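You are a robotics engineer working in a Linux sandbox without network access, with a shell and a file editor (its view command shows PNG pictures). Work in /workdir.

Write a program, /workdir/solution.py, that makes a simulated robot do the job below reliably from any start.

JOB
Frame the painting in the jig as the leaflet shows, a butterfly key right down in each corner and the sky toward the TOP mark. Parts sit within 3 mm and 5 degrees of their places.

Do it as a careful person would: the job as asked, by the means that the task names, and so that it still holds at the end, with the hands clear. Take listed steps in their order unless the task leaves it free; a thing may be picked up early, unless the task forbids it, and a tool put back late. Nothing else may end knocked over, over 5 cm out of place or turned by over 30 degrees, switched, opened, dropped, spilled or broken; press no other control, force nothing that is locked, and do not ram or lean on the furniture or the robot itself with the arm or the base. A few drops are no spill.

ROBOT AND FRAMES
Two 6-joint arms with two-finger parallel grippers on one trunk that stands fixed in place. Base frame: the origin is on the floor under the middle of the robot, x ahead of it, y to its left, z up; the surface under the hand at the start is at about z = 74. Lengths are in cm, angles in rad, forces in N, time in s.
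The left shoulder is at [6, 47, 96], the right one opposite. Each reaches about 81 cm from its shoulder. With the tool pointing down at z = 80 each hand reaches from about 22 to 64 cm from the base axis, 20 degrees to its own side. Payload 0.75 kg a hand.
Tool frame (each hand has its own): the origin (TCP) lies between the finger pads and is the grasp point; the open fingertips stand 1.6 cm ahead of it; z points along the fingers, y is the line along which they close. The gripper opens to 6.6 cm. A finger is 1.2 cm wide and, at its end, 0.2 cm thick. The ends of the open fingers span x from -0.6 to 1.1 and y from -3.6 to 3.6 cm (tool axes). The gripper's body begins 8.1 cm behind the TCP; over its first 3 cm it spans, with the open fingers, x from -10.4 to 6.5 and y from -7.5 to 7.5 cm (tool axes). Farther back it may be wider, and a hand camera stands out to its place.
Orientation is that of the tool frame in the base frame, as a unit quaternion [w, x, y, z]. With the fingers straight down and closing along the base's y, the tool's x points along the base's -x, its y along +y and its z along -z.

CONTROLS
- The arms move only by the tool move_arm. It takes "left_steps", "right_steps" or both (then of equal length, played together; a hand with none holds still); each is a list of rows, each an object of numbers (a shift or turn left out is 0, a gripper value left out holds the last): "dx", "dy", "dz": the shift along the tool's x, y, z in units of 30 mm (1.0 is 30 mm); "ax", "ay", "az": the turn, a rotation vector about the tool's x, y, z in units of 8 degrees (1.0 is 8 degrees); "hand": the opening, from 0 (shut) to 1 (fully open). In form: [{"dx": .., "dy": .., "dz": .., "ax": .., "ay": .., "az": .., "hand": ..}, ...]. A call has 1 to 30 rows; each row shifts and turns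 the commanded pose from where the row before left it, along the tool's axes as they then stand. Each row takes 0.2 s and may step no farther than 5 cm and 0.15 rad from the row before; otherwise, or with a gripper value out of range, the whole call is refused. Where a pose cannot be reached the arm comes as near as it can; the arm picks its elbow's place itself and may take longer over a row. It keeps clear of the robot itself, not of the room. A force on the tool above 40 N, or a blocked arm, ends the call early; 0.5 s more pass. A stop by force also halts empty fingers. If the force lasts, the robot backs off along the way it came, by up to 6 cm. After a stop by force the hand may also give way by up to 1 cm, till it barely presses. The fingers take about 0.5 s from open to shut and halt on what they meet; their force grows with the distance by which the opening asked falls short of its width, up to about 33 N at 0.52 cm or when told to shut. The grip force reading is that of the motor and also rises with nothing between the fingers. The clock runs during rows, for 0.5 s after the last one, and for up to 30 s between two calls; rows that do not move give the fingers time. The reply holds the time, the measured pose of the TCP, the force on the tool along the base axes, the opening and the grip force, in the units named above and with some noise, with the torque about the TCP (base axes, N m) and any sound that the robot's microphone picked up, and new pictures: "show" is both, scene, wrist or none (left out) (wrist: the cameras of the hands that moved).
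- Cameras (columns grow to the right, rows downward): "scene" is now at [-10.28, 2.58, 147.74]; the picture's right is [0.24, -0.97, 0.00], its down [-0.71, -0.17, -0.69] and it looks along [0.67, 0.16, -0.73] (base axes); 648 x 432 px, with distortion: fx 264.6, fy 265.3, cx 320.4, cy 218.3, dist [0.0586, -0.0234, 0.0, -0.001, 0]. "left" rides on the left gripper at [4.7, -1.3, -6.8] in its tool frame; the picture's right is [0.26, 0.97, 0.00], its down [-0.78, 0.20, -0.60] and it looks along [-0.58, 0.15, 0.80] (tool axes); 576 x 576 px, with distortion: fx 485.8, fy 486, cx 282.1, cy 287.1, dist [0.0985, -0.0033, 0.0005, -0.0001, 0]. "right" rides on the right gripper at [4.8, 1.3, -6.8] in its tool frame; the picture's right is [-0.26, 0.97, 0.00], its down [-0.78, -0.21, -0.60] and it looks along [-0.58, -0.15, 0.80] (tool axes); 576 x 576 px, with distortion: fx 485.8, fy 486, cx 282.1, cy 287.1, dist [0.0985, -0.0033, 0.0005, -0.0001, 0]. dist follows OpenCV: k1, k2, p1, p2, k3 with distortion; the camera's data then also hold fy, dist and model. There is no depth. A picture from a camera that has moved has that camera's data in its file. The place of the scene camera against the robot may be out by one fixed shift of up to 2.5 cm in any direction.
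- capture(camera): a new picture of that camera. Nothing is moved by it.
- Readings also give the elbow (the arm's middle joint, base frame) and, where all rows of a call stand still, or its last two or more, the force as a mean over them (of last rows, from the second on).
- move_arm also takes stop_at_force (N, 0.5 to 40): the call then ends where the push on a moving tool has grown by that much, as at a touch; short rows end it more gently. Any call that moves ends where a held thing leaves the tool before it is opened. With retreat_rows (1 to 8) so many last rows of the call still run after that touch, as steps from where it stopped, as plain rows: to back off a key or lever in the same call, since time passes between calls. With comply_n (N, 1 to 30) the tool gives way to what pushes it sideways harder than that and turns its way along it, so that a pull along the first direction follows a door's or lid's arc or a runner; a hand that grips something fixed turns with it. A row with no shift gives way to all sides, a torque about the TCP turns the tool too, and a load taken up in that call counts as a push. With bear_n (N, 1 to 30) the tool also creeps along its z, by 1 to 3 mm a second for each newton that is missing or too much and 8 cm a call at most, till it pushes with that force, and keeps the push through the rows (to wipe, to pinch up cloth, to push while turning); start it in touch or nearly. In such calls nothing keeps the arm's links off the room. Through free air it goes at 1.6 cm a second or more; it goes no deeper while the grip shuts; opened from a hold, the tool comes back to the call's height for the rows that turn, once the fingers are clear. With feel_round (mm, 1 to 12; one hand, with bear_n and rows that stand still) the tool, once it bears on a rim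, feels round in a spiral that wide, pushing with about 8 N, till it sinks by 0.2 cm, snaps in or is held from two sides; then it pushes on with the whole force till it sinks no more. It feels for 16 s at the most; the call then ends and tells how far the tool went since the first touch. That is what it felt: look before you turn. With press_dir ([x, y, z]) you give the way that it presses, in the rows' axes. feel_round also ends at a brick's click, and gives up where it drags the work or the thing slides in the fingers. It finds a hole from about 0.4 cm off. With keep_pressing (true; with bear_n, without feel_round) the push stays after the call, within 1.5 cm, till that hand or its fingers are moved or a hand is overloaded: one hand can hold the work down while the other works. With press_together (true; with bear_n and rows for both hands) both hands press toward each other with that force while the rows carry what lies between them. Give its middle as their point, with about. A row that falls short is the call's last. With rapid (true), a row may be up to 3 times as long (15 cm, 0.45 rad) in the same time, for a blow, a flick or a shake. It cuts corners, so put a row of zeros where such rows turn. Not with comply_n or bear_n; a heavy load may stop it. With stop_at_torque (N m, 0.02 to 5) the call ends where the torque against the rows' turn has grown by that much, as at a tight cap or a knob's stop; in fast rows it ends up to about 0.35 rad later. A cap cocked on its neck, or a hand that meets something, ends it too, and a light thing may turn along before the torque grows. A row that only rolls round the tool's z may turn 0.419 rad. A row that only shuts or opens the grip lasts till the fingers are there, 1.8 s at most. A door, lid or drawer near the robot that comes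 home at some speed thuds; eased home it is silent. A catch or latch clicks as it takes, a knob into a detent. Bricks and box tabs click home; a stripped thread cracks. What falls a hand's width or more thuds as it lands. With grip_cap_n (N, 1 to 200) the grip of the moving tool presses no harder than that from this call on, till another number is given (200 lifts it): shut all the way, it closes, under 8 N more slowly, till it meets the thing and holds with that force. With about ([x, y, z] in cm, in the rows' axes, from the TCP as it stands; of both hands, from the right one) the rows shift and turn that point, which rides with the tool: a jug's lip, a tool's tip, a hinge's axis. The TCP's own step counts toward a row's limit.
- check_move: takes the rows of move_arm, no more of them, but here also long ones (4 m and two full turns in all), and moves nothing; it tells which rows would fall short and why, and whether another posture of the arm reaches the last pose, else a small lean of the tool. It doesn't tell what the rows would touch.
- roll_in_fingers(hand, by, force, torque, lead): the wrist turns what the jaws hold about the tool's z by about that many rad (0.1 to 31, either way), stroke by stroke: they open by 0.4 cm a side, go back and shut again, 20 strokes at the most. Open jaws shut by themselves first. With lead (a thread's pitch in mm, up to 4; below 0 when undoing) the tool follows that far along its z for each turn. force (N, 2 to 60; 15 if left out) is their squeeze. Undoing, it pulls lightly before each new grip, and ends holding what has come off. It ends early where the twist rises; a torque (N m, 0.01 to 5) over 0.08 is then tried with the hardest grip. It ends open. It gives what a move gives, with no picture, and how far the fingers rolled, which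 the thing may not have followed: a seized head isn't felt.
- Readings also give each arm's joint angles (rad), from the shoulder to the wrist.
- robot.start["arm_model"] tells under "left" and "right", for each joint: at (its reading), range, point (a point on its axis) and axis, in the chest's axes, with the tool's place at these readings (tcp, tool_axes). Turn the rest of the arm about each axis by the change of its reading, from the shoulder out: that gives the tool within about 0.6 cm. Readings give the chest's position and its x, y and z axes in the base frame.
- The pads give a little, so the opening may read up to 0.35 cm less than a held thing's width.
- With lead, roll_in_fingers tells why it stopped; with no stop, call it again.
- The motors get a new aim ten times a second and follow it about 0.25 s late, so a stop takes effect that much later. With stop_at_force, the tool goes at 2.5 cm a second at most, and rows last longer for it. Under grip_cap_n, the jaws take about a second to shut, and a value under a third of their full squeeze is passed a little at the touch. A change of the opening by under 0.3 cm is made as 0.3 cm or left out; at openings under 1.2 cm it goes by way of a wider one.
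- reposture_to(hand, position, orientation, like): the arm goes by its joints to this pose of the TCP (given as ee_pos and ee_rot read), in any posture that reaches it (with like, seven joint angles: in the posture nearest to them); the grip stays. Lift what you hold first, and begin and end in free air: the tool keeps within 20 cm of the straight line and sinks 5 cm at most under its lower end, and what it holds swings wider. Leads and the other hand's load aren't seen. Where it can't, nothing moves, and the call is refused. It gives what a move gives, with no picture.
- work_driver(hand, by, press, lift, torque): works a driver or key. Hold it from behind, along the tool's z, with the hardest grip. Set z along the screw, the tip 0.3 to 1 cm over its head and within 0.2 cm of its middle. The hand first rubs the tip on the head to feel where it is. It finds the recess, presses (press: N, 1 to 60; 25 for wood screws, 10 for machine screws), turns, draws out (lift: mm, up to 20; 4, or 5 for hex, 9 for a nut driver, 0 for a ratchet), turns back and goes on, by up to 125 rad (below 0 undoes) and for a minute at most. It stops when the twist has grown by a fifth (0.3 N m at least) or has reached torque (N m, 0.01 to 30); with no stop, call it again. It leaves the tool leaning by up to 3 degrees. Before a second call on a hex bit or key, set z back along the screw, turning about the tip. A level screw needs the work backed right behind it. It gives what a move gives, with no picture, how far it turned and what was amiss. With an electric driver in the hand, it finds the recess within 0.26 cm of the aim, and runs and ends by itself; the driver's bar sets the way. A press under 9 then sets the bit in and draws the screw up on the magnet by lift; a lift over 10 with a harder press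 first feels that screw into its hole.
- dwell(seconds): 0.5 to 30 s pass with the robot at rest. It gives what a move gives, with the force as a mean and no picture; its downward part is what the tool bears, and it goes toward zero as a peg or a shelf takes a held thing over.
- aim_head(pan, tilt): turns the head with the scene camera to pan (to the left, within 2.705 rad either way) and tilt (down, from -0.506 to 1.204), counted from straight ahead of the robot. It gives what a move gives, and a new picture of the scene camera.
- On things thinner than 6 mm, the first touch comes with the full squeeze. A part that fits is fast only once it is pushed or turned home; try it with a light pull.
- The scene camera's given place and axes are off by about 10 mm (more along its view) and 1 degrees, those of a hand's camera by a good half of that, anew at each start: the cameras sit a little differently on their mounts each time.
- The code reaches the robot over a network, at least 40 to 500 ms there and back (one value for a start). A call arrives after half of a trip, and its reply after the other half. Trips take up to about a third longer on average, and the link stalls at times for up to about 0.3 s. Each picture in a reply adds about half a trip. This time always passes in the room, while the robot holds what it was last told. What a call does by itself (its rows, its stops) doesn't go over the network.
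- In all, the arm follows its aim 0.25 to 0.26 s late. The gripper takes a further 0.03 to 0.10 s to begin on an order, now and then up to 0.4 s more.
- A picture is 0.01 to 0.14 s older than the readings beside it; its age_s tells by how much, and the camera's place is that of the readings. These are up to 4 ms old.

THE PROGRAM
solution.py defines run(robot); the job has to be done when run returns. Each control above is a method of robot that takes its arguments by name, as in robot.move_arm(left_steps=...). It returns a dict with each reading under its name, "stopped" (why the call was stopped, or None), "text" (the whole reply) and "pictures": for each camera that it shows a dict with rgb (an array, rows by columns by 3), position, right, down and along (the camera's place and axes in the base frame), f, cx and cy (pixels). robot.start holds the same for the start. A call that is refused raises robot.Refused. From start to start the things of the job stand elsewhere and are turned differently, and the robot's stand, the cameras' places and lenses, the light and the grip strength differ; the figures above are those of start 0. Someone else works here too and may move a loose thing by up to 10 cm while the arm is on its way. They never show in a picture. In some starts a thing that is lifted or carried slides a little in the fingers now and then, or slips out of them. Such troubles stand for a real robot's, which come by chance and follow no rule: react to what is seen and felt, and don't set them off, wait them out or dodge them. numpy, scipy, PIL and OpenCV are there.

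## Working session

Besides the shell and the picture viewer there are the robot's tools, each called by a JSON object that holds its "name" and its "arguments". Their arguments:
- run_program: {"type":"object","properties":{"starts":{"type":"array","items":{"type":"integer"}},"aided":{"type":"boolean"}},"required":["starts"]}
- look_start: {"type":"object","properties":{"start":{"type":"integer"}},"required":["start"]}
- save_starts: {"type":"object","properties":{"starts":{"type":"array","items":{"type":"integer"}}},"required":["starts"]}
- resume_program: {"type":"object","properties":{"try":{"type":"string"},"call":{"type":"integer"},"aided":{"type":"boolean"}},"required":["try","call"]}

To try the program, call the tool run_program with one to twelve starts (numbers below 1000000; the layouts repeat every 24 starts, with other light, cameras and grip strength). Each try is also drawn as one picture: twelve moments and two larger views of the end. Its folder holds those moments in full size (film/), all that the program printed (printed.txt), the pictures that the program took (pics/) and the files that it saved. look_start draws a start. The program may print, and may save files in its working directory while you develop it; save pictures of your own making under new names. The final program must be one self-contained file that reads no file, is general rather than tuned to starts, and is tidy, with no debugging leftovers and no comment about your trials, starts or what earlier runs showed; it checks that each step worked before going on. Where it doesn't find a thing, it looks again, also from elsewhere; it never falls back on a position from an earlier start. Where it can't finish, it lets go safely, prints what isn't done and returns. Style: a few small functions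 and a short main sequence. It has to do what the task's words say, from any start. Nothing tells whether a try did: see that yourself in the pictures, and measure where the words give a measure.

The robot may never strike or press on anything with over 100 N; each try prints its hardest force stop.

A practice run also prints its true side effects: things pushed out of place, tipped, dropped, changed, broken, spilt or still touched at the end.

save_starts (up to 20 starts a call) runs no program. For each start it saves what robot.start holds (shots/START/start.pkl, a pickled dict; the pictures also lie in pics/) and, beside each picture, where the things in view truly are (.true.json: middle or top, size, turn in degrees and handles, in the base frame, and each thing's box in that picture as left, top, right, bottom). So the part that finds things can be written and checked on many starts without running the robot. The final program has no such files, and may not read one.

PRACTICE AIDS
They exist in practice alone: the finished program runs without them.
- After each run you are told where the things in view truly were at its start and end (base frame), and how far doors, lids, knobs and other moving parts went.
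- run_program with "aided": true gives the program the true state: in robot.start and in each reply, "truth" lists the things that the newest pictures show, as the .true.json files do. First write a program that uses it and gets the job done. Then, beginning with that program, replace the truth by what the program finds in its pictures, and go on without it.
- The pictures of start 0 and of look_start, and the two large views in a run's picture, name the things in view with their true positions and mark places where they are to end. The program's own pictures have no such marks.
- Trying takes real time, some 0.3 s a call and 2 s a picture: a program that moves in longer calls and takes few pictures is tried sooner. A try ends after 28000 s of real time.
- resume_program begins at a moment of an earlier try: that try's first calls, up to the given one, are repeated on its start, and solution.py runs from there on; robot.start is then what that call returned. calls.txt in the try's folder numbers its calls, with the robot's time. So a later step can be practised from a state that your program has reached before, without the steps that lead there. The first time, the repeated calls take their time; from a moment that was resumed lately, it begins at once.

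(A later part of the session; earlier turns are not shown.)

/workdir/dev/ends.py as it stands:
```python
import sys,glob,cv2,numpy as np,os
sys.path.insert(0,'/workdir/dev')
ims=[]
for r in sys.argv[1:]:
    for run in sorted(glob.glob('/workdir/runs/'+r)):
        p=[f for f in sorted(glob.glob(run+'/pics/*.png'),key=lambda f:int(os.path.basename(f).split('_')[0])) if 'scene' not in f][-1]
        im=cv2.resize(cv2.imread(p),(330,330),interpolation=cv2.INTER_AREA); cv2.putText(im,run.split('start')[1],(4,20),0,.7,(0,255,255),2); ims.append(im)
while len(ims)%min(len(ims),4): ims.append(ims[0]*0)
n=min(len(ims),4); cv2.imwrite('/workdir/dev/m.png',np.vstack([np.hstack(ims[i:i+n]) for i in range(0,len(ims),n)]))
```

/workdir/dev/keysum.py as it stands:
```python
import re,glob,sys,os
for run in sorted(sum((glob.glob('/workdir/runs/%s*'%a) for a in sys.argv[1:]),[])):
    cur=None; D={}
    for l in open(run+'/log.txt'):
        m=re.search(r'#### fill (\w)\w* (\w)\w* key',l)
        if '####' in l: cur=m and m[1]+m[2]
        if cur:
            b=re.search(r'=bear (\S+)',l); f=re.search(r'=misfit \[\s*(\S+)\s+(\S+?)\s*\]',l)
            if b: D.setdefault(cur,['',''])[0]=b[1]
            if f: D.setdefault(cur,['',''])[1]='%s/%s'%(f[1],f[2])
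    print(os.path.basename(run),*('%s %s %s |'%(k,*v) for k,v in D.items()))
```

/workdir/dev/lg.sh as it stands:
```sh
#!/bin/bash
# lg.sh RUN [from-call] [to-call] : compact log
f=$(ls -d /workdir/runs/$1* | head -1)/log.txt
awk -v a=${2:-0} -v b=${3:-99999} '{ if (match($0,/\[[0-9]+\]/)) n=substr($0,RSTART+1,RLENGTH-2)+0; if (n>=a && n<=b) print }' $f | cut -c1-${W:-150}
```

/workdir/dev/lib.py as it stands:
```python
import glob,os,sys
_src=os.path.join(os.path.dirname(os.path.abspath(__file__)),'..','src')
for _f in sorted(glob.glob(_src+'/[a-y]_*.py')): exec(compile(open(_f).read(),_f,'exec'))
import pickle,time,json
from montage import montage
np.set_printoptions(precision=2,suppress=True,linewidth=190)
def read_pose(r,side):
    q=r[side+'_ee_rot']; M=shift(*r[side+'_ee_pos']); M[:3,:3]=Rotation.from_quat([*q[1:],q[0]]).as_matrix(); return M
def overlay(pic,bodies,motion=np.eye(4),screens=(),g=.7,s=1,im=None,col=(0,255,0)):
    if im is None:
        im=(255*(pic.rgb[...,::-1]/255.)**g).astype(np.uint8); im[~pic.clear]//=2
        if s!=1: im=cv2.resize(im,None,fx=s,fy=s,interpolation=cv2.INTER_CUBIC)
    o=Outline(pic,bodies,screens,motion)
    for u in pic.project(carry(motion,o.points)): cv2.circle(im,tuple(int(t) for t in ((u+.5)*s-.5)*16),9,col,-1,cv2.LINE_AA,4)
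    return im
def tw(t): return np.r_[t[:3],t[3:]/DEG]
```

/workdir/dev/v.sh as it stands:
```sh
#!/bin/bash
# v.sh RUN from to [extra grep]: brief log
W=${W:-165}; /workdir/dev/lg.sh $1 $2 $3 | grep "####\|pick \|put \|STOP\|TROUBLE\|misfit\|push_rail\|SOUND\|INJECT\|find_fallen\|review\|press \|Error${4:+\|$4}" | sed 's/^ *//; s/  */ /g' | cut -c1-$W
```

{"name": "run_program", "arguments": {"starts": [155,156,157,159,160,161,163,164,165,166]}}

```text
start 155: the program ran to its end; ended at 1096 s after 556 calls; force stops 0; side effects: none; picture: runs/041_start155/film.png
truly, at the start (base frame, cm): walnut rail middle [36.5, 10.1, 74.9], turned 47.0 degrees; butterfly key middle [61.1, -20.8, 74.8], turned 130.0 degrees; walnut rail middle [41.3, 22.9, 74.9], turned -3.0 degrees; butterfly key middle [65.2, -17.1, 74.8], turned 17.0 degrees; walnut rail middle [42.0, 32.3, 74.9], turned -7.0 degrees; butterfly key middle [64.4, -27.4, 74.8], turned -174.0 degrees; walnut rail middle [58.3, 28.3, 74.9], turned -96.0 degrees; butterfly key middle [69.0, -29.0, 74.8], turned 155.0 degrees; barn panel middle [37.5, -34.6, 75.0], turned 53.0 degrees; spruce panel middle [50.4, -25.3, 75.0], turned -165.0 degrees; floor slat middle [40.7, 44.3, 74.7], turned -1.0 degrees; floor slat middle [40.7, 50.9, 74.7], turned 1.0 degrees; carrier end middle [56.0, 50.5, 81.5], turned -180.0 degrees; floor slat middle [40.7, 57.5, 74.7], turned 0.0 degrees
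truly, at the end (base frame, cm): walnut rail middle [57.1, -2.1, 76.1], turned 90.0 degrees; butterfly key middle [57.7, 5.5, 76.6], turned -45.0 degrees; walnut rail middle [50.1, 4.9, 76.1], turned -180.0 degrees; butterfly key middle [42.6, -9.7, 76.6], turned -44.0 degrees; walnut rail middle [50.2, -9.0, 76.1], turned 0.0 degrees; butterfly key middle [57.8, -9.6, 76.6], turned -136.0 degrees; walnut rail middle [43.2, -2.1, 76.1], turned -90.0 degrees; butterfly key middle [42.6, 5.5, 76.6], turned -134.0 degrees; barn panel middle [50.0, 1.0, 77.0], turned -90.0 degrees; spruce panel middle [50.2, -5.1, 77.0], turned -90.0 degrees; floor slat middle [40.7, 50.9, 74.7], turned 1.0 degrees; floor slat middle [40.7, 44.3, 74.7], turned -1.0 degrees; floor slat middle [40.7, 57.5, 74.7], turned 0.0 degrees; bit holder middle [36.7, 65.5, 74.8], turned 0.0 degrees; handle key middle [38.1, 74.2, 77.3], turned 0.0 degrees; carrier end middle [56.0, 50.5, 81.5], turned -180.0 degrees

start 156: the program ran to its end; ended at 1136 s after 523 calls; force stops 0; side effects: none; picture: runs/041_start156/film.png
truly, at the start (base frame, cm): walnut rail middle [30.1, 24.8, 74.9], turned 8.0 degrees; butterfly key middle [57.7, -1.5, 74.8], turned 54.0 degrees; walnut rail middle [29.5, 35.1, 74.9], turned 14.0 degrees; butterfly key middle [48.6, -18.4, 74.8], turned -109.0 degrees; walnut rail middle [36.3, 47.4, 74.9], turned 5.0 degrees; butterfly key middle [52.7, -6.9, 74.8], turned 71.0 degrees; walnut rail middle [49.0, 31.3, 74.9], turned -124.0 degrees; butterfly key middle [51.7, -26.0, 74.8], turned 60.0 degrees; barn panel middle [32.5, -25.0, 75.0], turned -44.0 degrees; spruce panel middle [34.6, -12.6, 75.0], turned -102.0 degrees;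 carrier end middle [46.0, 60.5, 81.5], turned -180.0 degrees; floor slat middle [30.7, 54.3, 74.7], turned -1.0 degrees; floor slat middle [30.7, 60.9, 74.7], turned 1.0 degrees; floor slat middle [30.7, 67.5, 74.7], turned 0.0 degrees; soccer ball middle [68.8, 47.4, 84.2], turned -95.0 degrees; bit holder middle [26.7, 75.5, 74.8], turned 0.0 degrees
truly, at the end (base frame, cm): walnut rail middle [47.1, 8.1, 76.1], turned 90.0 degrees; butterfly key middle [32.6, 15.6, 76.6], turned -134.0 degrees; walnut rail middle [40.1, 15.0, 76.1], turned -180.0 degrees; butterfly key middle [32.6, 0.4, 76.6], turned 134.0 degrees; walnut rail middle [40.2, 1.1, 76.1], turned 0.0 degrees; butterfly key middle [47.8, 0.5, 76.6], turned 48.0 degrees; walnut rail middle [33.2, 8.0, 76.1], turned -90.0 degrees; butterfly key middle [47.7, 15.6, 76.6], turned 135.0 degrees; barn panel middle [40.1, 11.2, 77.0], turned -90.0 degrees; spruce panel middle [40.2, 5.0, 77.0], turned -90.0 degrees; floor slat middle [30.7, 54.3, 74.7], turned -1.0 degrees; floor slat middle [30.7, 60.9, 74.7], turned 1.0 degrees; carrier end middle [46.0, 60.5, 81.5], turned -180.0 degrees; floor slat middle [30.7, 67.5, 74.7], turned 0.0 degrees; bit holder middle [26.7, 75.5, 74.8], turned 0.0 degrees; handle key middle [28.1, 84.2, 77.3], turned 0.0 degrees
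At the bottom left key: the right hand cannot reach there
At the spruce panel: the spruce panel does not sit right

start 157: the program ran to its end; ended at 1055 s after 497 calls; force stops 0; side effects: none; picture: runs/041_start157/film.png
truly, at the start (base frame, cm): walnut rail middle [38.0, 14.4, 74.9], turned 5.0 degrees; butterfly key middle [54.5, -17.6, 74.8], turned -126.0 degrees; walnut rail middle [38.2, 23.8, 74.9], turned 16.0 degrees; butterfly key middle [63.6, -20.4, 74.8], turned -22.0 degrees; walnut rail middle [36.3, 35.4, 74.9], turned -2.0 degrees; butterfly key middle [61.4, -27.0, 74.8], turned -21.0 degrees; walnut rail middle [54.9, 25.0, 74.9], turned -71.0 degrees; butterfly key middle [55.0, -32.4, 74.8], turned 28.0 degrees; barn panel middle [45.6, -34.5, 75.0], turned 110.0 degrees; spruce panel middle [33.8, -16.1, 75.0], turned -163.0 degrees; floor slat middle [40.7, 44.3, 74.7], turned -1.0 degrees; floor slat middle [40.7, 50.9, 74.7], turned 1.0 degrees; carrier end middle [56.0, 50.5, 81.5], turned -180.0 degrees; floor slat middle [40.7, 57.5, 74.7], turned 0.0 degrees
truly, at the end (base frame, cm): walnut rail middle [57.2, -2.0, 76.1], turned 90.0 degrees; walnut rail middle [50.2, 5.0, 76.1], turned 180.0 degrees; walnut rail middle [50.2, -8.9, 76.1], turned 0.0 degrees; walnut rail middle [43.3, -1.9, 76.1], turned -90.0 degrees; barn panel middle [50.3, 1.1, 77.0], turned -90.0 degrees; spruce panel middle [50.2, -4.9, 77.0], turned -91.0 degrees; floor slat middle [40.7, 50.9, 74.7], turned 1.0 degrees; floor slat middle [40.7, 44.3, 74.7], turned -1.0 degrees; floor slat middle [40.7, 57.5, 74.7], turned 0.0 degrees; bit holder middle [36.7, 65.5, 74.8], turned 0.0 degrees; handle key middle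 [38.1, 74.2, 77.3], turned 0.0 degrees; carrier end middle [56.0, 50.5, 81.5], turned -180.0 degrees; slotted stand middle [35.7, 80.6, 74.9], turned -90.0 degrees; carrier divider middle [33.3, 83.0, 76.4], turned 0.0 degrees; carrier divider middle [38.1, 83.0, 76.4], turned 0.0 degrees

start 159: the program ran to its end; ended at 1130 s after 478 calls; force stops 0; side effects: none; picture: runs/041_start159/film.png
truly, at the start (base frame, cm): walnut rail middle [33.8, 18.5, 74.9], turned -1.0 degrees; butterfly key middle [54.1, -15.0, 74.8], turned 127.0 degrees; walnut rail middle [34.4, 26.9, 74.9], turned -9.0 degrees; butterfly key middle [51.8, -22.9, 74.8], turned 166.0 degrees; walnut rail middle [42.7, 35.0, 74.9], turned -179.0 degrees; walnut rail middle [35.6, 42.8, 74.9], turned -4.0 degrees; butterfly key middle [65.8, -23.9, 74.8], turned 168.0 degrees; barn panel middle [37.0, -27.1, 75.0], turned 49.0 degrees; spruce panel middle [38.4, -14.4, 75.0], turned -94.0 degrees; floor slat middle [35.7, 49.3, 74.7], turned -1.0 degrees; floor slat middle [35.7, 55.9, 74.7], turned 1.0 degrees; carrier end middle [51.0, 55.5, 81.5], turned -180.0 degrees; floor slat middle [35.7, 62.5, 74.7], turned 0.0 degrees; soccer ball middle [65.9, 51.0, 84.2], turned -112.0 degrees; bit holder middle [31.7, 70.5, 74.8], turned 0.0 degrees; blue bench tray middle [69.4, 46.8, 75.1], turned -98.0 degrees
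truly, at the end (base frame, cm): walnut rail middle [52.1, 3.1, 76.1], turned 90.0 degrees; butterfly key middle [37.5, -4.6, 76.6], turned -45.0 degrees; walnut rail middle [38.2, 3.0, 76.1], turned -90.0 degrees; butterfly key middle [52.7, 10.6, 76.6], turned 137.0 degrees; walnut rail middle [45.1, 10.0, 76.1], turned -180.0 degrees; butterfly key middle [52.7, -4.6, 76.6], turned 46.0 degrees; walnut rail middle [45.1, -3.9, 76.1], turned 0.0 degrees; butterfly key middle [37.5, 10.6, 76.6], turned -135.0 degrees; barn panel middle [45.1, 6.1, 77.0], turned -90.0 degrees; spruce panel middle [45.1, 0.0, 77.0], turned -90.0 degrees; floor slat middle [35.7, 49.3, 74.7], turned -1.0 degrees; floor slat middle [35.7, 55.9, 74.7], turned 1.0 degrees; floor slat middle [35.7, 62.5, 74.7], turned 0.0 degrees; carrier end middle [51.0, 55.5, 81.5], turned -180.0 degrees; bit holder middle [31.7, 70.5, 74.8], turned 0.0 degrees; handle key middle [33.1, 79.2, 77.3], turned 0.0 degrees

start 160: the program ran to its end; ended at 1026 s after 461 calls; force stops 0; side effects: none; picture: runs/041_start160/film.png
truly, at the start (base frame, cm): walnut rail middle [28.0, -0.4, 74.9], turned 110.0 degrees; butterfly key middle [52.0, -18.8, 74.8], turned -58.0 degrees; walnut rail middle [39.6, 18.0, 74.9], turned 12.0 degrees; butterfly key middle [58.5, -26.0, 74.8], turned -66.0 degrees; walnut rail middle [36.6, 32.5, 74.9], turned -174.0 degrees; butterfly key middle [53.8, -29.6, 74.8], turned -68.0 degrees; walnut rail middle [56.7, 24.6, 74.9], turned -102.0 degrees; butterfly key middle [54.6, -36.2, 74.8], turned 172.0 degrees; barn panel middle [32.4, -31.5, 75.0], turned 82.0 degrees; spruce panel middle [35.3, -20.2, 75.0], turned 108.0 degrees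; floor slat middle [35.7, 44.3, 74.7], turned -1.0 degrees; carrier end middle [51.0, 50.5, 81.5], turned -180.0 degrees; floor slat middle [35.7, 50.9, 74.7], turned 1.0 degrees; floor slat middle [35.7, 57.5, 74.7], turned 0.0 degrees
truly, at the end (base frame, cm): walnut rail middle [52.2, -2.0, 76.1], turned 90.0 degrees; butterfly key middle [52.8, -9.6, 76.6], turned 45.0 degrees; walnut rail middle [38.2, -2.0, 76.1], turned -90.0 degrees; butterfly key middle [37.7, 5.6, 76.6], turned 43.0 degrees; walnut rail middle [45.1, -9.0, 76.1], turned 0.0 degrees; butterfly key middle [52.8, 5.6, 76.6], turned 135.0 degrees; walnut rail middle [45.3, 4.9, 76.1], turned -180.0 degrees; butterfly key middle [37.5, -9.6, 76.6], turned -45.0 degrees; barn panel middle [45.2, 0.9, 77.0], turned -90.0 degrees; spruce panel middle [45.2, -5.0, 77.0], turned -90.0 degrees; floor slat middle [35.7, 50.9, 74.7], turned 1.0 degrees; floor slat middle [35.7, 44.3, 74.7], turned -1.0 degrees; floor slat middle [35.7, 57.5, 74.7], turned 0.0 degrees; bit holder middle [31.7, 65.5, 74.8], turned 0.0 degrees; carrier end middle [51.0, 50.5, 81.5], turned -180.0 degrees; handle key middle [33.1, 74.2, 77.3], turned 0.0 degrees
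truly, parts that move: third grey pliers jaw turns from 0 (shut) to 28 (open) degrees: 13.8 at the start, 13.8 to 13.8 on the way, 13.8 at the end
At the top rail: the rail is not where it was

start 161: the program ran to its end; ended at 1062 s after 503 calls; force stops 0; side effects: none; picture: runs/041_start161/film.png
truly, at the start (base frame, cm): walnut rail middle [33.0, 20.0, 74.9], turned -7.0 degrees; butterfly key middle [51.1, -11.5, 74.8], turned -134.0 degrees; walnut rail middle [36.5, 27.7, 74.9], turned 0.0 degrees; butterfly key middle [56.8, -17.1, 74.8], turned -103.0 degrees; walnut rail middle [44.9, 38.9, 74.9], turned -4.0 degrees; butterfly key middle [50.3, -18.1, 74.8], turned 110.0 degrees; walnut rail middle [53.9, 23.9, 74.9], turned 86.0 degrees; barn panel middle [50.9, -27.6, 75.0], turned 107.0 degrees; spruce panel middle [37.5, -14.9, 75.0], turned -83.0 degrees; floor slat middle [35.7, 49.3, 74.7], turned -1.0 degrees; carrier end middle [51.0, 55.5, 81.5], turned -180.0 degrees; floor slat middle [35.7, 55.9, 74.7], turned 1.0 degrees; floor slat middle [35.7, 62.5, 74.7], turned 0.0 degrees; soccer ball middle [72.6, 45.0, 84.2], turned -131.0 degrees; bit holder middle [31.7, 70.5, 74.8], turned 0.0 degrees; frame leaflet middle [76.5, -1.2, 87.3], turned -92.0 degrees
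truly, at the end (base frame, cm): walnut rail middle [52.2, 3.1, 76.1], turned 90.0 degrees; walnut rail middle [45.3, 10.0, 76.1], turned -180.0 degrees; butterfly key middle [37.6, -4.5, 76.6], turned 132.0 degrees; walnut rail middle [45.1, -3.9, 76.1], turned 0.0 degrees; walnut rail middle [38.3, 3.1, 76.1], turned -90.0 degrees; butterfly key middle [37.7, 10.7, 76.6], turned -135.0 degrees; barn panel middle [45.3, 6.2, 77.0], turned -90.0 degrees; spruce panel middle [45.2, 0.1, 77.0], turned -90.0 degrees; floor slat middle [35.7, 49.3, 74.7], turned -1.0 degrees; floor slat middle [35.7, 55.9, 74.7], turned 1.0 degrees; floor slat middle [35.7, 62.5, 74.7], turned 0.0 degrees; carrier end middle [51.0, 55.5, 81.5], turned -180.0 degrees; bit holder middle [31.7, 70.5, 74.8], turned 0.0 degrees; handle key middle [33.1, 79.2, 77.3], turned 0.0 degrees
truly, parts that move: third grey pliers jaw turns from 0 (shut) to 28 (open) degrees: 13.3 at the start, 13.3 to 13.3 on the way, 13.3 at the end

start 163: the program ran to its end; ended at 1010 s after 471 calls; force stops 0; side effects: none; picture: runs/041_start163/film.png
truly, at the start (base frame, cm): walnut rail middle [34.7, -0.3, 74.9], turned -93.0 degrees; butterfly key middle [63.6, -16.8, 74.8], turned 103.0 degrees; walnut rail middle [37.0, 21.6, 74.9], turned 5.0 degrees; butterfly key middle [61.3, -25.8, 74.8], turned -78.0 degrees; walnut rail middle [40.2, 33.9, 74.9], turned -169.0 degrees; butterfly key middle [53.6, -32.6, 74.8], turned -63.0 degrees; walnut rail middle [57.9, 21.6, 74.9], turned -90.0 degrees; butterfly key middle [68.4, -28.1, 74.8], turned 106.0 degrees; barn panel middle [38.7, -35.9, 75.0], turned 59.0 degrees; spruce panel middle [42.2, -22.7, 75.0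], turned 178.0 degrees; floor slat middle [40.7, 44.3, 74.7], turned -1.0 degrees; floor slat middle [40.7, 50.9, 74.7], turned 1.0 degrees; carrier end middle [56.0, 50.5, 81.5], turned -180.0 degrees
truly, at the end (base frame, cm): walnut rail middle [43.2, -2.0, 76.1], turned -90.0 degrees; butterfly key middle [57.7, 5.6, 76.6], turned -44.0 degrees; walnut rail middle [57.1, -2.0, 76.1], turned 90.0 degrees; butterfly key middle [42.6, -9.6, 76.6], turned -46.0 degrees; walnut rail middle [50.1, 4.9, 76.1], turned -180.0 degrees; butterfly key middle [57.8, -9.6, 76.6], turned -136.0 degrees; walnut rail middle [50.1, -9.0, 76.1], turned 0.0 degrees; butterfly key middle [42.5, 5.5, 76.6], turned -135.0 degrees; barn panel middle [50.1, 0.9, 77.0], turned -90.0 degrees; spruce panel middle [50.2, -5.0, 77.0], turned -90.0 degrees; floor slat middle [40.7, 50.9, 74.7], turned 1.0 degrees; floor slat middle [40.7, 44.3, 74.7], turned -1.0 degrees; floor slat middle [40.7, 57.5, 74.7], turned 0.0 degrees; bit holder middle [36.7, 65.5, 74.8], turned 0.0 degrees; handle key middle [38.1, 74.2, 77.3], turned 0.0 degrees; carrier end middle [56.0, 50.5, 81.5], turned -180.0 degrees

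start 164: the program ran to its end; ended at 1627 s after 798 calls; force stops 0; side effects: none; picture: runs/041_start164/film.png
truly, at the start (base frame, cm): walnut rail middle [42.4, 13.6, 74.9], turned -3.0 degrees; butterfly key middle [52.6, -17.4, 74.8], turned 116.0 degrees; walnut rail middle [40.6, 25.8, 74.9], turned 39.0 degrees; butterfly key middle [68.5, -15.7, 74.8], turned -135.0 degrees; walnut rail middle [40.2, 38.0, 74.9], turned 178.0 degrees; butterfly key middle [68.5, -20.9, 74.8], turned -15.0 degrees; walnut rail middle [56.9, 26.7, 74.9], turned -90.0 degrees; butterfly key middle [73.9, -38.7, 74.8], turned 134.0 degrees; barn panel middle [35.3, -35.4, 75.0], turned -111.0 degrees; spruce panel middle [43.4, -21.0, 75.0], turned 116.0 degrees; floor slat middle [40.7, 44.3, 74.7], turned -1.0 degrees; floor slat middle [40.7, 50.9, 74.7], turned 1.0 degrees; carrier end middle [56.0, 50.5, 81.5], turned -180.0 degrees; floor slat middle [40.7, 57.5, 74.7], turned 0.0 degrees; soccer ball middle [76.0, 42.7, 84.2], turned -108.0 degrees
truly, at the end (base frame, cm): walnut rail middle [43.2, -1.9, 76.1], turned -90.0 degrees; butterfly key middle [57.7, -9.5, 76.6], turned 46.0 degrees; walnut rail middle [57.1, -1.9, 76.1], turned 90.0 degrees; butterfly key middle [42.6, 5.7, 76.6], turned -136.0 degrees; walnut rail middle [50.1, -8.9, 76.1], turned 0.0 degrees; butterfly key middle [42.5, -9.5, 76.6], turned 132.0 degrees; walnut rail middle [50.2, 5.0, 76.1], turned -180.0 degrees; butterfly key middle [57.8, 5.7, 76.6], turned -44.0 degrees; barn panel middle [50.2, 1.2, 77.0], turned -90.0 degrees; spruce panel middle [50.1, -4.9, 77.0], turned -90.0 degrees; floor slat middle [40.7, 50.9, 74.7], turned 1.0 degrees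; floor slat middle [40.7, 44.3, 74.7], turned -1.0 degrees; floor slat middle [40.7, 57.5, 74.7], turned 0.0 degrees; bit holder middle [36.7, 65.5, 74.8], turned 0.0 degrees; handle key middle [38.1, 74.2, 77.3], turned 0.0 degrees; carrier end middle [56.0, 50.5, 81.5], turned -180.0 degrees
At the bottom rail: the rail is not where it was
At the top right key: the key cannot be lined up
At the right rail: a rail in the jig has been shifted
At the top rail: the top rail does not sit right
At the top rail: the top rail does not sit right
The top rail may not sit quite right.
At the top left key: the key is not where it was put

start 165: the program ran to its end; ended at 1761 s after 849 calls; force stops 0; side effects: none; picture: runs/041_start165/film.png
truly, at the start (base frame, cm): walnut rail middle [47.1, 14.6, 74.9], turned -6.0 degrees; butterfly key middle [53.6, -19.6, 74.8], turned 80.0 degrees; walnut rail middle [39.5, 26.7, 74.9], turned -14.0 degrees; butterfly key middle [57.4, -22.1, 74.8], turned 133.0 degrees; walnut rail middle [42.0, 36.1, 74.9], turned -4.0 degrees; butterfly key middle [50.5, -25.1, 74.8], turned -62.0 degrees; walnut rail middle [60.1, 29.9, 74.9], turned -112.0 degrees; butterfly key middle [73.7, -33.7, 74.8], turned -122.0 degrees; barn panel middle [35.0, -33.5, 75.0], turned 136.0 degrees; spruce panel middle [37.9, -16.6, 75.0], turned -118.0 degrees; floor slat middle [40.7, 44.3, 74.7], turned -1.0 degrees; floor slat middle [40.7, 50.9, 74.7], turned 1.0 degrees; carrier end middle [56.0, 50.5, 81.5], turned -180.0 degrees; floor slat middle [40.7, 57.5, 74.7], turned 0.0 degrees
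truly, at the end (base frame, cm): walnut rail middle [43.5, -1.8, 76.1], turned -90.0 degrees; butterfly key middle [53.6, -19.6, 74.8], turned 80.0 degrees; walnut rail middle [57.2, -1.8, 76.1], turned 90.0 degrees; butterfly key middle [57.4, -22.1, 74.8], turned 133.0 degrees; walnut rail middle [63.8, -25.4, 74.9], turned -106.0 degrees; butterfly key middle [50.5, -25.1, 74.8], turned -62.0 degrees; walnut rail middle [50.7, 13.6, 74.9], turned -1.0 degrees; butterfly key middle [73.7, -33.7, 74.8], turned -122.0 degrees; barn panel middle [35.0, -33.5, 75.0], turned 136.0 degrees; spruce panel middle [37.9, -16.6, 75.0], turned -118.0 degrees; floor slat middle [40.7, 50.9, 74.7], turned 1.0 degrees; floor slat middle [40.7, 44.3, 74.7], turned -1.0 degrees; floor slat middle [40.7, 57.5, 74.7], turned 0.0 degrees; bit holder middle [36.7, 65.5, 74.8], turned 0.0 degrees; handle key middle [38.1, 74.2, 77.3], turned 0.0 degrees; carrier end middle [56.0, 50.5, 81.5], turned -180.0 degrees
At the right rail: the rail slipped out
At the bottom rail: a rail in the jig has been shifted
At the bottom rail: no rail is to be had
At the bottom rail: something is in the way of the rail
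At the bottom rail: something is in the way of the rail
At the bottom rail: something is in the way of the rail
At the bottom rail: something is in the way of the rail
At the bottom rail: something is in the way of the rail
At the bottom rail: something is in the way of the rail
At the bottom rail: something is in the way of the rail
At the bottom rail: something is in the way of the rail
At the bottom rail: something is in the way of the rail
At the bottom rail: the left rail does not sit right
At the bottom rail: something is in the way of the rail
At the bottom rail: something is in the way of the rail
At the bottom rail: something is in the way of the rail
Not done: bottom rail, left rail, right rail, top right key, top left key, bottom right key, bottom left key, barn panel, spruce panel

start 166: the program ran to its end; ended at 1155 s after 485 calls; force stops 0; side effects: none; picture: runs/041_start166/film.png
truly, at the start (base frame, cm): walnut rail middle [59.3, 28.1, 74.9], turned -92.0 degrees; butterfly key middle [56.7, -17.8, 74.8], turned 80.0 degrees; walnut rail middle [34.1, 19.4, 74.9], turned -31.0 degrees; butterfly key middle [54.2, -26.4, 74.8], turned 142.0 degrees; walnut rail middle [33.1, 32.2, 74.9], turned 8.0 degrees; butterfly key middle [45.2, -23.6, 74.8], turned 177.0 degrees; walnut rail middle [50.2, 22.0, 74.9], turned -97.0 degrees; butterfly key middle [48.7, -39.9, 74.8], turned -104.0 degrees; barn panel middle [64.1, -31.7, 75.0], turned -179.0 degrees; spruce panel middle [37.0, -22.1, 75.0], turned -4.0 degrees; floor slat middle [35.7, 44.3, 74.7], turned -1.0 degrees; carrier end middle [51.0, 50.5, 81.5], turned -180.0 degrees; floor slat middle [35.7, 50.9, 74.7], turned 1.0 degrees
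truly, at the end (base frame, cm): walnut rail middle [45.2, -9.0, 76.1], turned 0.0 degrees; butterfly key middle [37.6, -9.7, 76.6], turned -42.0 degrees; walnut rail middle [45.2, 4.8, 76.1], turned 180.0 degrees; butterfly key middle [52.8, 5.5, 76.6], turned -43.0 degrees; walnut rail middle [52.1, -2.1, 76.1], turned 90.0 degrees; butterfly key middle [52.8, -9.7, 76.6], turned 43.0 degrees; walnut rail middle [38.2, -2.1, 76.1], turned -90.0 degrees; butterfly key middle [37.6, 5.5, 76.6], turned -135.0 degrees; barn panel middle [45.2, 1.0, 77.0], turned -90.0 degrees; spruce panel middle [45.1, -5.1, 77.0], turned -90.0 degrees; floor slat middle [35.7, 50.9, 74.7], turned 1.0 degrees; floor slat middle [35.7, 44.3, 74.7], turned -1.0 degrees; floor slat middle [35.7, 57.5, 74.7], turned 0.0 degrees; bit holder middle [31.7, 65.5, 74.8], turned 0.0 degrees; carrier end middle [51.0, 50.5, 81.5], turned -180.0 degrees; handle key middle [33.1, 74.2, 77.3], turned 0.0 degrees
At the top rail: the rail is not where it was
At the barn panel: the barn panel slipped out
```

```bash
cd /workdir; dev/v.sh 041_start165 200 520 "let_go\|=check_part" | head -120
```

```text
[200] =check_part False (79.25 9.95 74.00 y-40.0 t0.0)
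[200] =check_part False (72.40 30.80 74.00 y0.0 t0.0)
[203] =check_part True (55.03 -18.84 74.00 y79.9 t0.0)
[203] =check_part True (58.88 -21.27 74.00 y133.2 t0.0)
[203] =check_part True (52.09 -24.33 74.00 y118.4 t0.0)
[203] =check_part False (54.40 -19.00 74.00 y0.0 t0.0)
[203] =check_part False (38.20 -27.80 74.00 y0.0 t0.0)
[203] =check_part False (42.00 -31.60 74.00 y0.0 t0.0)
[203] =check_part False (51.60 -25.20 74.00 y0.0 t0.0)
[205] =check_part True (36.77 -33.08 74.00 y-132.9 t0.0)
[208] =check_part False (58.20 46.20 74.00 y0.0 t0.0)
[208] =check_part False (48.40 44.20 74.00 y0.0 t0.0)
[210] =check_part False (32.60 43.60 74.00 y0.0 t0.0)
[210] =check_part False (48.40 44.20 74.00 y0.0 t0.0)
[213] =check_part True (58.93 -21.26 74.00 y134.2 t0.0)
[213] =check_part True (52.13 -24.35 74.00 y119.4 t0.0)
[213] =check_part True (75.34 -32.43 74.00 y58.3 t0.0)
[213] =check_part False (58.80 -22.20 74.00 y0.0 t0.0)
[216] #### fill bottom rail t=546 real=729
[216] find_fallen rail [44.35 -1.53 76.1 ]
[218] =check_part False (34.75 -11.53 74.00 y0.0 t0.0)
[218] =check_part False (27.95 -5.53 74.00 y0.0 t0.0)
[218] =check_part False (27.55 7.07 74.00 y0.0 t0.0)
[218] =check_part False (27.95 -7.93 74.00 y0.0 t0.0)
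[218] =check_part False (42.07 -1.53 75.20 y-88.7 t0.0) mid [44.22 -1.48 76.1 ] []
[218] =check_part False (43.65 2.67 75.20 y-60.0 t0.0) mid [45.51 3.75 76.1 ] []
[218] =check_part False (43.30 -10.28 75.20 y50.0 t0.0) mid [41.65 -8.89 76.1 ] []
[221] =check_part True (39.23 -16.12 74.00 y-26.5 t0.0)
[221] =check_part True (54.93 -18.81 74.00 y80.4 t0.0)
[221] =check_part True (52.01 -24.31 74.00 y118.9 t0.0)
[221] =check_part False (42.95 -12.03 74.00 y120.0 t0.0)
[221] =check_part False (54.15 -18.13 74.00 y0.0 t0.0)
[221] =check_part False (34.35 -12.13 74.00 y0.0 t0.0)
[221] =check_part False (27.95 -9.13 74.00 y0.0 t0.0)
[221] =check_part False (28.15 -15.53 74.00 y0.0 t0.0)
[221] =check_part False (42.07 -1.53 75.20 y-88.7 t0.0) mid [44.22 -1.48 76.1 ] []
[221] =check_part False (30.35 -14.83 75.20 y90.0 t0.0) mid [ 28.2 -14.83 76.1 ] []
[221] =check_part True (43.25 -2.78 76.85 y-124.4 t0.6) mid [45.02 -4. 77.73] []
[221] =find_fallen ['(43.25 -2.78 76.85 y-124.4 t0.6) mid [45.02 -4. 77.73]'] | truth []
[221] pick right rail (43.25 -2.78 76.85 y-124.4 t0.6) tilt 0 x 1.5 w 3.0 h 1.0
[223] =check_part True (43.35 -2.79 76.95 y-124.0 t1.0) mid [45.14 -4.01 77.82] []
[226] =check_part True (43.34 -2.80 76.98 y-124.0 t1.0) mid [45.12 -4.02 77.85] []
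[232] put bottom rail (42.07 -1.53 75.20 y-88.7 t0.0)
[243] TROUBLE something is in the way of the rail
[243] #### fill bottom rail t=624 real=844
[244] put table (49.00 -28.00 74.00 y105.0 t0.0)
[252] let_go (49.09 -28.04 73.85 y105.1 t0.1)
[254] review ['top rail', 'left rail']
[257] =misfit [0.1 0. ] off (-0.00 -0.10 0.00 y-0.0 t0.0) []
[260] =misfit [0.08 0. ] off (-0.08 0.00 0.00 y-0.0 t0.0) []
[260] pick right rail (49.09 -28.04 74.00 y105.1 t0.0) tilt -10 x -0.2 w 3.0 h 1.1
[262] =check_part True (49.06 -28.00 74.00 y105.2 t0.0)
[265] =check_part True (49.10 -28.05 74.00 y105.2 t0.0)
[273] put bottom rail (42.07 -1.53 75.20 y-88.7 t0.0)
[283] TROUBLE something is in the way of the rail
[283] #### fill bottom rail t=699 real=937
[284] put table (51.00 -28.00 74.00 y150.0 t0.0)
[295] let_go (50.78 -28.07 73.89 y149.8 t0.1)
[297] review ['top rail', 'left rail']
[300] =misfit [0.14 0.41] off (-0.07 0.11 -0.12 y0.1 t6.4) []
[300] press 14 [58.77 -1.2 77.03]
[312] =misfit [0.11 0. ] off (-0.08 -0.07 0.00 y-0.1 t0.0) []
[315] =misfit [0.22 0. ] off (-0.21 -0.04 0.00 y-0.2 t0.0) []
[315] pick right rail (50.77 -28.07 74.00 y149.8 t0.0) tilt 0 x 1.5 w 3.0 h 1.0
[318] =check_part True (50.84 -28.05 74.00 y149.9 t0.0)
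[321] =check_part True (50.91 -28.06 74.00 y149.9 t0.0)
[325] put bottom rail (42.07 -1.53 75.20 y-88.7 t0.0)
[335] TROUBLE something is in the way of the rail
[335] #### fill bottom rail t=789 real=1038
[336] put table (51.00 -28.00 74.00 y150.0 t0.0)
[345] let_go (51.02 -27.87 73.92 y149.9 t0.1)
[347] review ['top rail', 'left rail']
[350] =misfit [0.09 0. ] off (-0.04 -0.07 0.00 y-0.1 t0.0) []
[353] =misfit [0.22 0. ] off (-0.19 -0.07 0.00 y0.2 t0.0) []
[353] pick right rail (51.03 -27.87 74.00 y149.9 t0.0) tilt -30 x -0.5 w 3.0 h 1.2
[356] =check_part True (50.97 -27.65 74.00 y150.0 t0.0)
[358] =check_part True (51.00 -27.63 74.00 y150.0 t0.0)
[364] put bottom rail (42.07 -1.53 75.20 y-88.7 t0.0)
[373] TROUBLE something is in the way of the rail
[373] #### fill bottom rail t=873 real=1162
[374] put table (51.00 -28.00 74.00 y120.0 t0.0)
[384] let_go (51.08 -27.94 73.90 y120.0 t0.6)
[386] review ['top rail', 'left rail']
[389] =misfit [0.17 0.32] off (-0.09 0.14 -0.14 y-0.0 t5.8) []
[389] press 14 [58.72 -1.23 77.01]
[403] =misfit [0.13 0. ] off (-0.05 -0.11 0.00 y-0.0 t0.0) []
[406] =misfit [0.27 0. ] off (-0.26 -0.07 0.00 y-0.1 t0.0) []
[406] pick right rail (51.07 -27.93 74.00 y120.0 t0.0) tilt -18 x -1.7 w 3.0 h 1.2
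[408] =check_part True (51.13 -27.96 74.00 y120.2 t0.0)
[410] =check_part True (51.15 -27.96 74.00 y120.2 t0.0)
[416] put bottom rail (42.07 -1.53 75.20 y-88.7 t0.0)
[428] TROUBLE something is in the way of the rail
[428] #### fill bottom rail t=970 real=1263
[429] put table (63.00 -22.00 74.00 y-135.0 t0.0)
[439] let_go (63.30 -21.83 73.96 y-135.0 t0.6)
[441] review ['top rail', 'left rail']
[444] =misfit [0.12 0. ] off (-0.04 -0.11 0.00 y-0.1 t0.0) []
[447] =misfit [0.29 0.27] off (-0.26 -0.11 0.12 y0.1 t2.3) []
[447] pick right rail (63.29 -21.84 74.00 y-135.0 t0.0) tilt -18 x 4.3 w 3.0 h 1.2
[449] =check_part True (63.42 -21.72 74.00 y-135.2 t0.0)
[452] =check_part True (63.43 -21.70 74.00 y-135.2 t0.0)
[457] put bottom rail (42.07 -1.53 75.20 y-88.7 t0.0)
[468] TROUBLE something is in the way of the rail
[468] #### fill bottom rail t=1031 real=1331
[469] put table (49.00 -28.00 74.00 y105.0 t0.0)
[478] let_go (48.97 -27.97 73.92 y105.3 t0.4)
[480] review ['top rail', 'left rail']
[483] =misfit [0.15 0.37] off (-0.11 0.10 -0.14 y0.0 t6.1) []
[483] press 14 [58.77 -1.24 77.01]
[495] =misfit [0.15 0. ] off (-0.10 -0.11 0.00 y0.0 t0.0) []
[498] =misfit [0.22 0. ] off (-0.21 -0.07 0.00 y-0.0 t0.0) []
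[498] pick right rail (48.97 -27.98 74.00 y105.3 t0.0) tilt -24 x 1.0 w 3.0 h 1.2
[500] =check_part True (48.91 -28.00 74.00 y105.1 t0.0)
[502] =check_part True (48.97 -27.96 74.00 y105.2 t0.0)
[511] put bottom rail (42.07 -1.53 75.20 y-88.7 t0.0)
[519] TROUBLE something is in the way of the rail
[519] #### fill bottom rail t=1121 real=1409
[520] put table (49.00 -28.00 74.00 y105.0 t0.0)
```

```bash
cd /workdir; python3 dev/ends.py 041_start157 041_start161 041_start164 041_start165; python3 dev/keysum.py 041
```

```text
041_start155 tr 77.34 0.06/0.12 | tl 77.26 0.03/0. | br 77.38 0.03/0. | bl 77.35 0.03/0. |
041_start156 tr 77.22 0.04/0. | tl 77.29 0.11/0. | br 77.20 0.07/0. | bl 77.43 0.03/0. |
041_start157 tr 77.27 0.1/0.08 | tl 77.20 0.03/0. | br 77.26 0.06/0. | bl 77.28 0.04/0. |
041_start159 tr 77.25 0.06/0. | tl 77.28 0.04/0. | br 77.26 0.03/0. | bl 77.34 0.03/0. |
041_start160 tr 77.38 0.04/0. | tl 77.27 0.06/0. | br 77.27 0.06/0. | bl 77.48 0.02/0. |
041_start161 tr 77.35 0.02/0. | tl 77.31 0.05/0. | br 77.20 0.07/0. | bl 77.38 0.05/0. |
041_start163 tr 77.30 0.01/0. | tl 77.46 0.02/0. | br 77.22 0.05/0. | bl 77.41 0.04/0. |
041_start164 tr 77.29 0.04/0. | tl 77.33 0.06/0.08 | br 77.25 0.07/0. | bl 77.33 0.07/0. |
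041_start165
041_start166 tr 77.33 0.04/0. | tl 77.29 0.04/0. | br 77.25 0.04/0. | bl 77.36 0.02/0. |
```

View /workdir/dev/m.png

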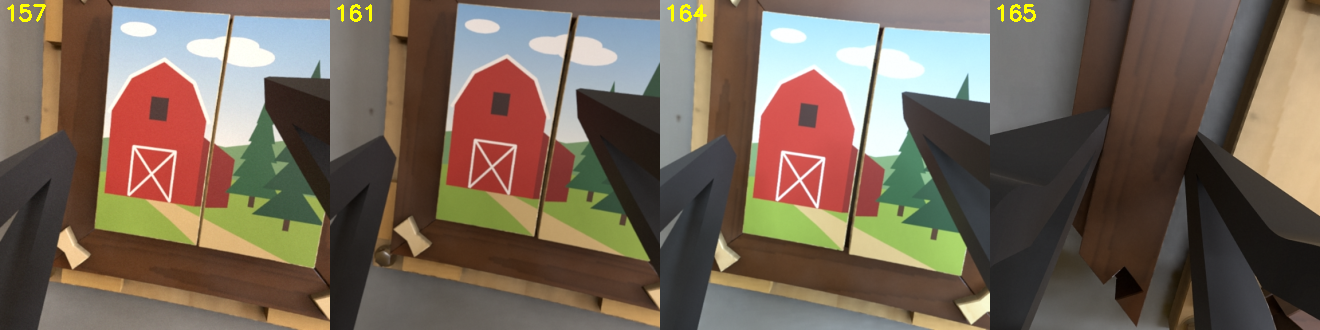

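```bash
cd /workdir; dev/v.sh 041_start165 120 200 "let_go\|=check_part True\|is_new" | head -50; cat dev/show.py
```

```text
[121] let_go (50.92 7.71 75.23 y-178.6 t0.3)
[125] =misfit [0.17 0. ] off (-0.14 0.01 0.00 y0.3 t0.0) []
[125] #### fill right rail t=248 real=268
[125] pick left rail (42.01 34.38 74.00 y-2.6 t0.0) tilt -18 x 1.1 w 3.0 h 1.2
[127] =check_part True (42.08 34.42 74.00 y-2.5 t0.0)
[130] =check_part True (42.07 34.42 74.00 y-2.4 t0.0)
[135] put table (37.00 2.00 74.00 y90.0 t0.0)
[144] let_go (37.00 1.94 73.90 y89.9 t0.4)
[146] pick right rail (37.00 1.94 74.00 y89.9 t0.0) tilt -10 x 0.2 w 3.0 h 1.1
[149] =check_part True (37.03 1.91 74.00 y89.8 t0.0)
[151] =check_part True (36.99 1.89 74.00 y89.9 t0.0)
[157] put right rail (51.32 -10.37 75.20 y1.3 t0.0)
[159] STOP stopped in row 25 (right hand): the held thing left the tool; the commanded pose is now the measured one [] 4.0 0.0
[160] TROUBLE the rail slipped out
[160] #### fill right rail t=330 real=358
[160] let_go (43.79 -4.46 81.59 y-104.5 t16.6)
[162] find_fallen rail [45.74 -5.26 82.59]
[164] =is_new_part False s0.55 n53 clear -0.55
[167] TROUBLE a rail in the jig has been shifted
[167] #### fill bottom rail t=355 real=388
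[167] find_fallen rail [44.35 -1.53 76.1 ]
[169] =is_new_part True s0.76 n204 clear -0.18
[169] =check_part True (39.18 -16.16 74.00 y-26.5 t0.0)
[169] =is_new_part True s0.63 n105 clear 0.01
[169] =check_part True (54.91 -18.82 74.00 y80.5 t0.0)
[174] =is_new_part False s0.55 n179 clear -0.60
[174] =is_new_part False s0.55 n225 clear 1.20
[174] =find_fallen [] | truth []
[185] =check_part True (39.20 -16.08 74.00 y-26.4 t0.0)
[185] =check_part True (54.94 -18.76 74.00 y80.1 t0.0)
[185] =is_new_part True s0.64 n91 clear 0.01
[185] =check_part True (58.81 -21.18 74.00 y134.2 t0.0)
[185] =is_new_part True s0.69 n87 clear 0.01
[185] =check_part True (52.03 -24.26 74.00 y118.6 t0.0)
[185] =is_new_part False s0.66 n81 clear -0.01
[187] =check_part True (39.26 -16.10 74.00 y-26.5 t0.0)
[197] =check_part True (58.78 -21.21 74.00 y134.0 t0.0)
"""show.py RUN call [call...] [o=0] [c=halfsize] [s=scale] [cols=n] [w=which shape letter]: montage of pictures with the last fits drawn"""
import sys; sys.path.insert(0,'/workdir/dev')
from lib import *
import zlib
from PIL import Image
SH=dict(R=RAIL,K=KEY,P=PANEL,J=JIG,F=FINGER)
def load(name):
    run=sorted(glob.glob('/workdir/runs/'+name+'*'))[0]
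    F,P=pickle.loads(zlib.decompress(open(run+'/fits.pkz','rb').read()))
    pics=sorted(glob.glob(run+'/pics/*.png'),key=lambda f:int(os.path.basename(f).split('_')[0]))[-len(P):]
    return F,dict(zip(P,pics))
def picture(f):
    d=json.load(open(f[:-4]+'.json')); d['rgb']=np.array(Image.open(f).convert('RGB')); return Picture(d)
def bodies(l): return [Body(SH[n],p) for n,p in l]
if __name__=='__main__':
    opt=dict(a.split('=') for a in sys.argv[2:] if '=' in a); calls=[int(a) for a in sys.argv[2:] if '=' not in a]
    F,files=load(sys.argv[1]); ims=[]; s=float(opt.get('s',1))
    for c in calls:
        pic=picture(files[c]); fits=[f for f in F if f[0]==c]
        im=cv2.resize((255*(pic.rgb[...,::-1]/255.)**.75).astype(np.uint8),None,fx=s,fy=s,interpolation=cv2.INTER_CUBIC); mid=pic.size/2
        best={}
        for f in fits:
            key=(''.join(n for n,_ in f[3]),tuple((f[3][0][1][:2,3]/3).round()))
            if key not in best or f[6][1]>best[key][6][1]: best[key]=f
        for (names,_),f in best.items():
            pic.pose=f[1]; col={'J':(0,255,0),'R':(255,255,0),'K':(0,0,255),'P':(255,0,255),'F':(0,255,255)}[names[0]]
            if names[0]==opt.get('w'): mid=pic.project(carry(f[6][0]@f[3][0][1],SH[names[0]].points.mean(0)))
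            if opt.get('o','1')!='0' and (opt.get('o','1')=='1' or names[0] in opt['o']): overlay(pic,bodies(f[3]),f[6][0],bodies(f[4]),s=s,im=im,col=col)
        if 'c' in opt:
            h=int(opt['c']); u,v=np.clip(mid,h,pic.size-h); im=im[int((v-h)*s):int((v+h)*s),int((u-h)*s):int((u+h)*s)]
        ims.append(im)
    montage(ims,int(opt.get('cols',min(3,len(ims)))),'/workdir/dev/m.png',1.0,calls)
```

```bash
cd /workdir; python3 dev/show.py 041_start165 164 167 169 174 218 221 s=0.75 o=0; W=140 dev/lg.sh 041_start165 162 174 | sed 's/  */ /g' | grep -v "align K\|spot key\|spot barn\|spot spruce" | head -70
```

```text
[162] find_fallen rail [45.74 -5.26 82.59]
 [163] =route r q[ 0.99 0.57 1.19 -0.46 1.31 -1.54] miss [ 1. -7. 5. -1. -5. 3.]
 [164] =align JRRR pic164 s0.51 n1128 d[0.12 0.1 0.13] r[-0.1 -0. -0. ]
 [164] =align J pic164 s0.53 n462 d[0.04 0.02 0.12] r[-0.1 -0.1 -0.1]
 [164] =align R pic164 s0.87 n155 d[ 0.02 0.05 -0.14] r[0. 0.4 0.1]
 [164] =align R pic164 s0.39 n284 d[0. 0.05 0.07] r[0.1 0. 0.2]
 [164] =align R pic164 s0.67 n112 d[ 0.1 -0.06 0.05] r[ 0.2 -0. -0. ]
 [164] =align R pic164 s0.79 n215 d[-0.02 0.09 0. ] r[0. 0. 0.1]
 [164] =align R pic164 s0.39 n284 d[-0. 0.04 0. ] r[0. 0. 0.2]
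 [164] =align R pic164 s0.57 n136 d[ 0.06 -0.02 0. ] r[ 0. 0. -0.1]
 [164] =spot rail 0.49@40,-13,150 0.43@43,-12,120 0.41@44,-8,150 0.30@42,-5,90
 [164] =check_part False (35.34 -11.86 74.00 y0.0 t0.0)
 [164] =check_part False (27.74 1.54 74.00 y0.0 t0.0)
 [164] =is_new_part False s0.55 n53 clear -0.55
 [164] =check_part False (39.34 -8.86 74.00 y0.0 t0.0)
 [164] =spot rail 0.60@41,-12,70 0.53@40,-3,-110
 [164] =align R pic164 s0.17 n104 d[ 2.54 2.32 -0.19] r[1.4 0. 8.9]
 [164] =align R pic164 s0.14 n223 d[-1.17 0.11 -0.11] r[2.9 5.8 2.6]
 [164] =align R pic164 s0.14 n260 d[-0.49 1.65 -0.87] r[ 4. 5.1 11. ]
 [164] =align R pic164 s0.16 n115 d[ 0.74 -0.16 -0.52] r[-2. -7.4 4.3]
 [164] =align R pic164 s0.42 n323 d[2.81 3.07 1.17] r[ 2.7 8. -13.7]
 [164] =align R pic164 s0.42 n313 d[2.46 2.54 0.19] r[ 3. 7.8 -13.7]
 [164] =check_part False (40.84 -11.56 75.20 y70.0 t0.0) mid [ 38.82 -10.82 76.1 ] []
 [164] =align R pic164 s0.19 n392 d[1.39 0.47 1.93] r[ 6. 5.6 14.2]
 [164] =align R pic164 s0.19 n385 d[1.38 0.42 0.9 ] r[ 6.2 5.3 14.1]
 [164] =align R pic164 s0.15 n302 d[-1.82 -1.69 0.34] r[3.4 4.1 0.8]
 [164] =align R pic164 s0.27 n128 d[ 0.8 -0.25 -0.49] r[-0.2 3.2 -1.6]
 [164] =align R pic164 s0.17 n261 d[ 0.77 0.89 -0.23] r[ 0.2 -3.5 9.2]
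 [164] =align R pic164 s0.16 n325 d[ 0.44 0.46 -0. ] r[-0.7 -7.3 5.7]
 [164] =check_part False (39.79 -2.81 75.20 y-110.0 t0.0) mid [41.81 -3.54 76.1 ] []
 [166] =route r q[0.58 0.63 0.88 0.55 1.39 2.08] miss [ 0. -3. 4. -0. -6. -2.]
 [167] =align JRRR pic167 s0.48 n1202 d[ 0.1 -0.16 -0.14] r[-0.4 0. -0.2]
 [167] =align J pic167 s0.56 n446 d[ 0.07 -0.07 -0.03] r[-0.1 -0. -0.1]
 [167] =align R pic167 s0.82 n137 d[ 0.01 -0.06 -0.06] r[-0.1 0. 0.2]
 [167] =align R pic167 s0.31 n298 d[-0.01 0.06 -0.02] r[ 0. -0. -0.2]
 [167] =align R pic167 s0.58 n181 d[-0.01 -0.04 0.02] r[ 0.1 0.1 -0.2]
 [167] =align R pic167 s0.62 n208 d[-0.01 -0.06 0. ] r[0. 0. 0.2]
 [167] =align R pic167 s0.31 n296 d[-0.01 0.06 0. ] r[ 0. 0. -0.2]
 [167] TROUBLE a rail in the jig has been shifted
[167] #### fill bottom rail t=355 real=388
[167] find_fallen rail [44.35 -1.53 76.1 ]
 [168] =route r q[0.66 0.68 1. 0.55 1.21 2.08] miss [ -4. 7. -19. -3. 15. 11.]
 [169] =align JRR pic169 s0.57 n1059 d[-0.01 0.02 -0.01] r[ 0.1 -0. 0. ]
 [169] =align J pic169 s0.56 n654 d[-0.01 0.03 0.01] r[-0.1 -0.2 0.1]
 [169] =align R pic169 s0.81 n58 d[-0.01 0.06 0.01] r[ 0. -0. -0.1]
 [169] =align R pic169 s0.61 n290 d[-0.02 -0.02 0.03] r[ 0.1 -0. -0.1]
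 [169] =align R pic169 s0.82 n58 d[-0. 0.06 0. ] r[ 0. 0. -0.1]
 [169] =align R pic169 s0.58 n367 d[-0.01 -0.01 0. ] r[ 0. 0. -0.1]
 [169] =align P pic169 s0.76 n204 d[ 0.43 0.17 -0.16] r[ 0.2 -0.2 3.5]
 [169] =is_new_part True s0.76 n204 clear -0.18
 [169] =check_part True (39.18 -16.16 74.00 y-26.5 t0.0)
 [169] =spot rail 0.38@36,-12,-110 0.37@43,-12,130 0.36@32,-7,-90 0.30@44,-10,130
 [169] =is_new_part True s0.63 n105 clear 0.01
 [169] =check_part True (54.91 -18.82 74.00 y80.5 t0.0)
 [169] =align R pic169 s0.40 n282 d[ 0.07 -0.07 -0.29] r[-0.4 -0.2 0. ]
 [169] =align R pic169 s0.41 n282 d[ 0.06 -0.07 -0.76] r[-0.5 -0.1 0. ]
 [169] =align R pic169 s0.40 n284 d[ 0.06 -0.07 -1.25] r[-0.6 0.1 0. ]
 [169] =check_part False (42.07 -1.53 75.20 y-88.7 t0.0) mid [44.22 -1.48 76.1 ] []
 [169] =spot rail 0.54@44,2,-60 0.51@42,-2,-90
 [169] =align R pic169 s0.12 n236 d[-0.17 -0.05 -0.31] r[-4.5 6.7 0.6]
 [169] =align R pic169 s0.15 n318 d[-1.25 -0.15 -0.65] r[ 1.8 -4.6 -3.3]
 [169] =align R pic169 s0.15 n342 d[-1.24 -0.26 -1.06] r[-0.9 -4.2 -3.8]
 [169] =align R pic169 s0.21 n56 d[-0.91 -0.46 0.23] r[ 3.1 -5.5 2.3]
 [169] =align R pic169 s0.16 n189 d[-1.69 -0.44 -1.72] r[ 0.9 -9.9 -2.6]
 [169] =align R pic169 s0.13 n326 d[-1.4 -0.2 -0.97] r[ 3.5 -14.4 -4.3]
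 [169] =check_part False (43.65 1.62 75.20 y-60.0 t0.0) mid [45.51 2.7 76.1 ] []
 [169] =align R pic169 s0.41 n284 d[ 0.22 0.29 -0.25] r[-1.2 0.5 1.5]
 [169] =align R pic169 s0.41 n284 d[ 0.22 0.28 -1.05] r[-1.1 0.5 1.5]
 [169] =align R pic169 s0.39 n286 d[ 0.21 0.23 -2.09] r[-0.3 -0. 1.3]
 [169] =align R pic169 s0.28 n293 d[-1.17 0.88 0.06] r[ 0.9 11.4 0.9]
```

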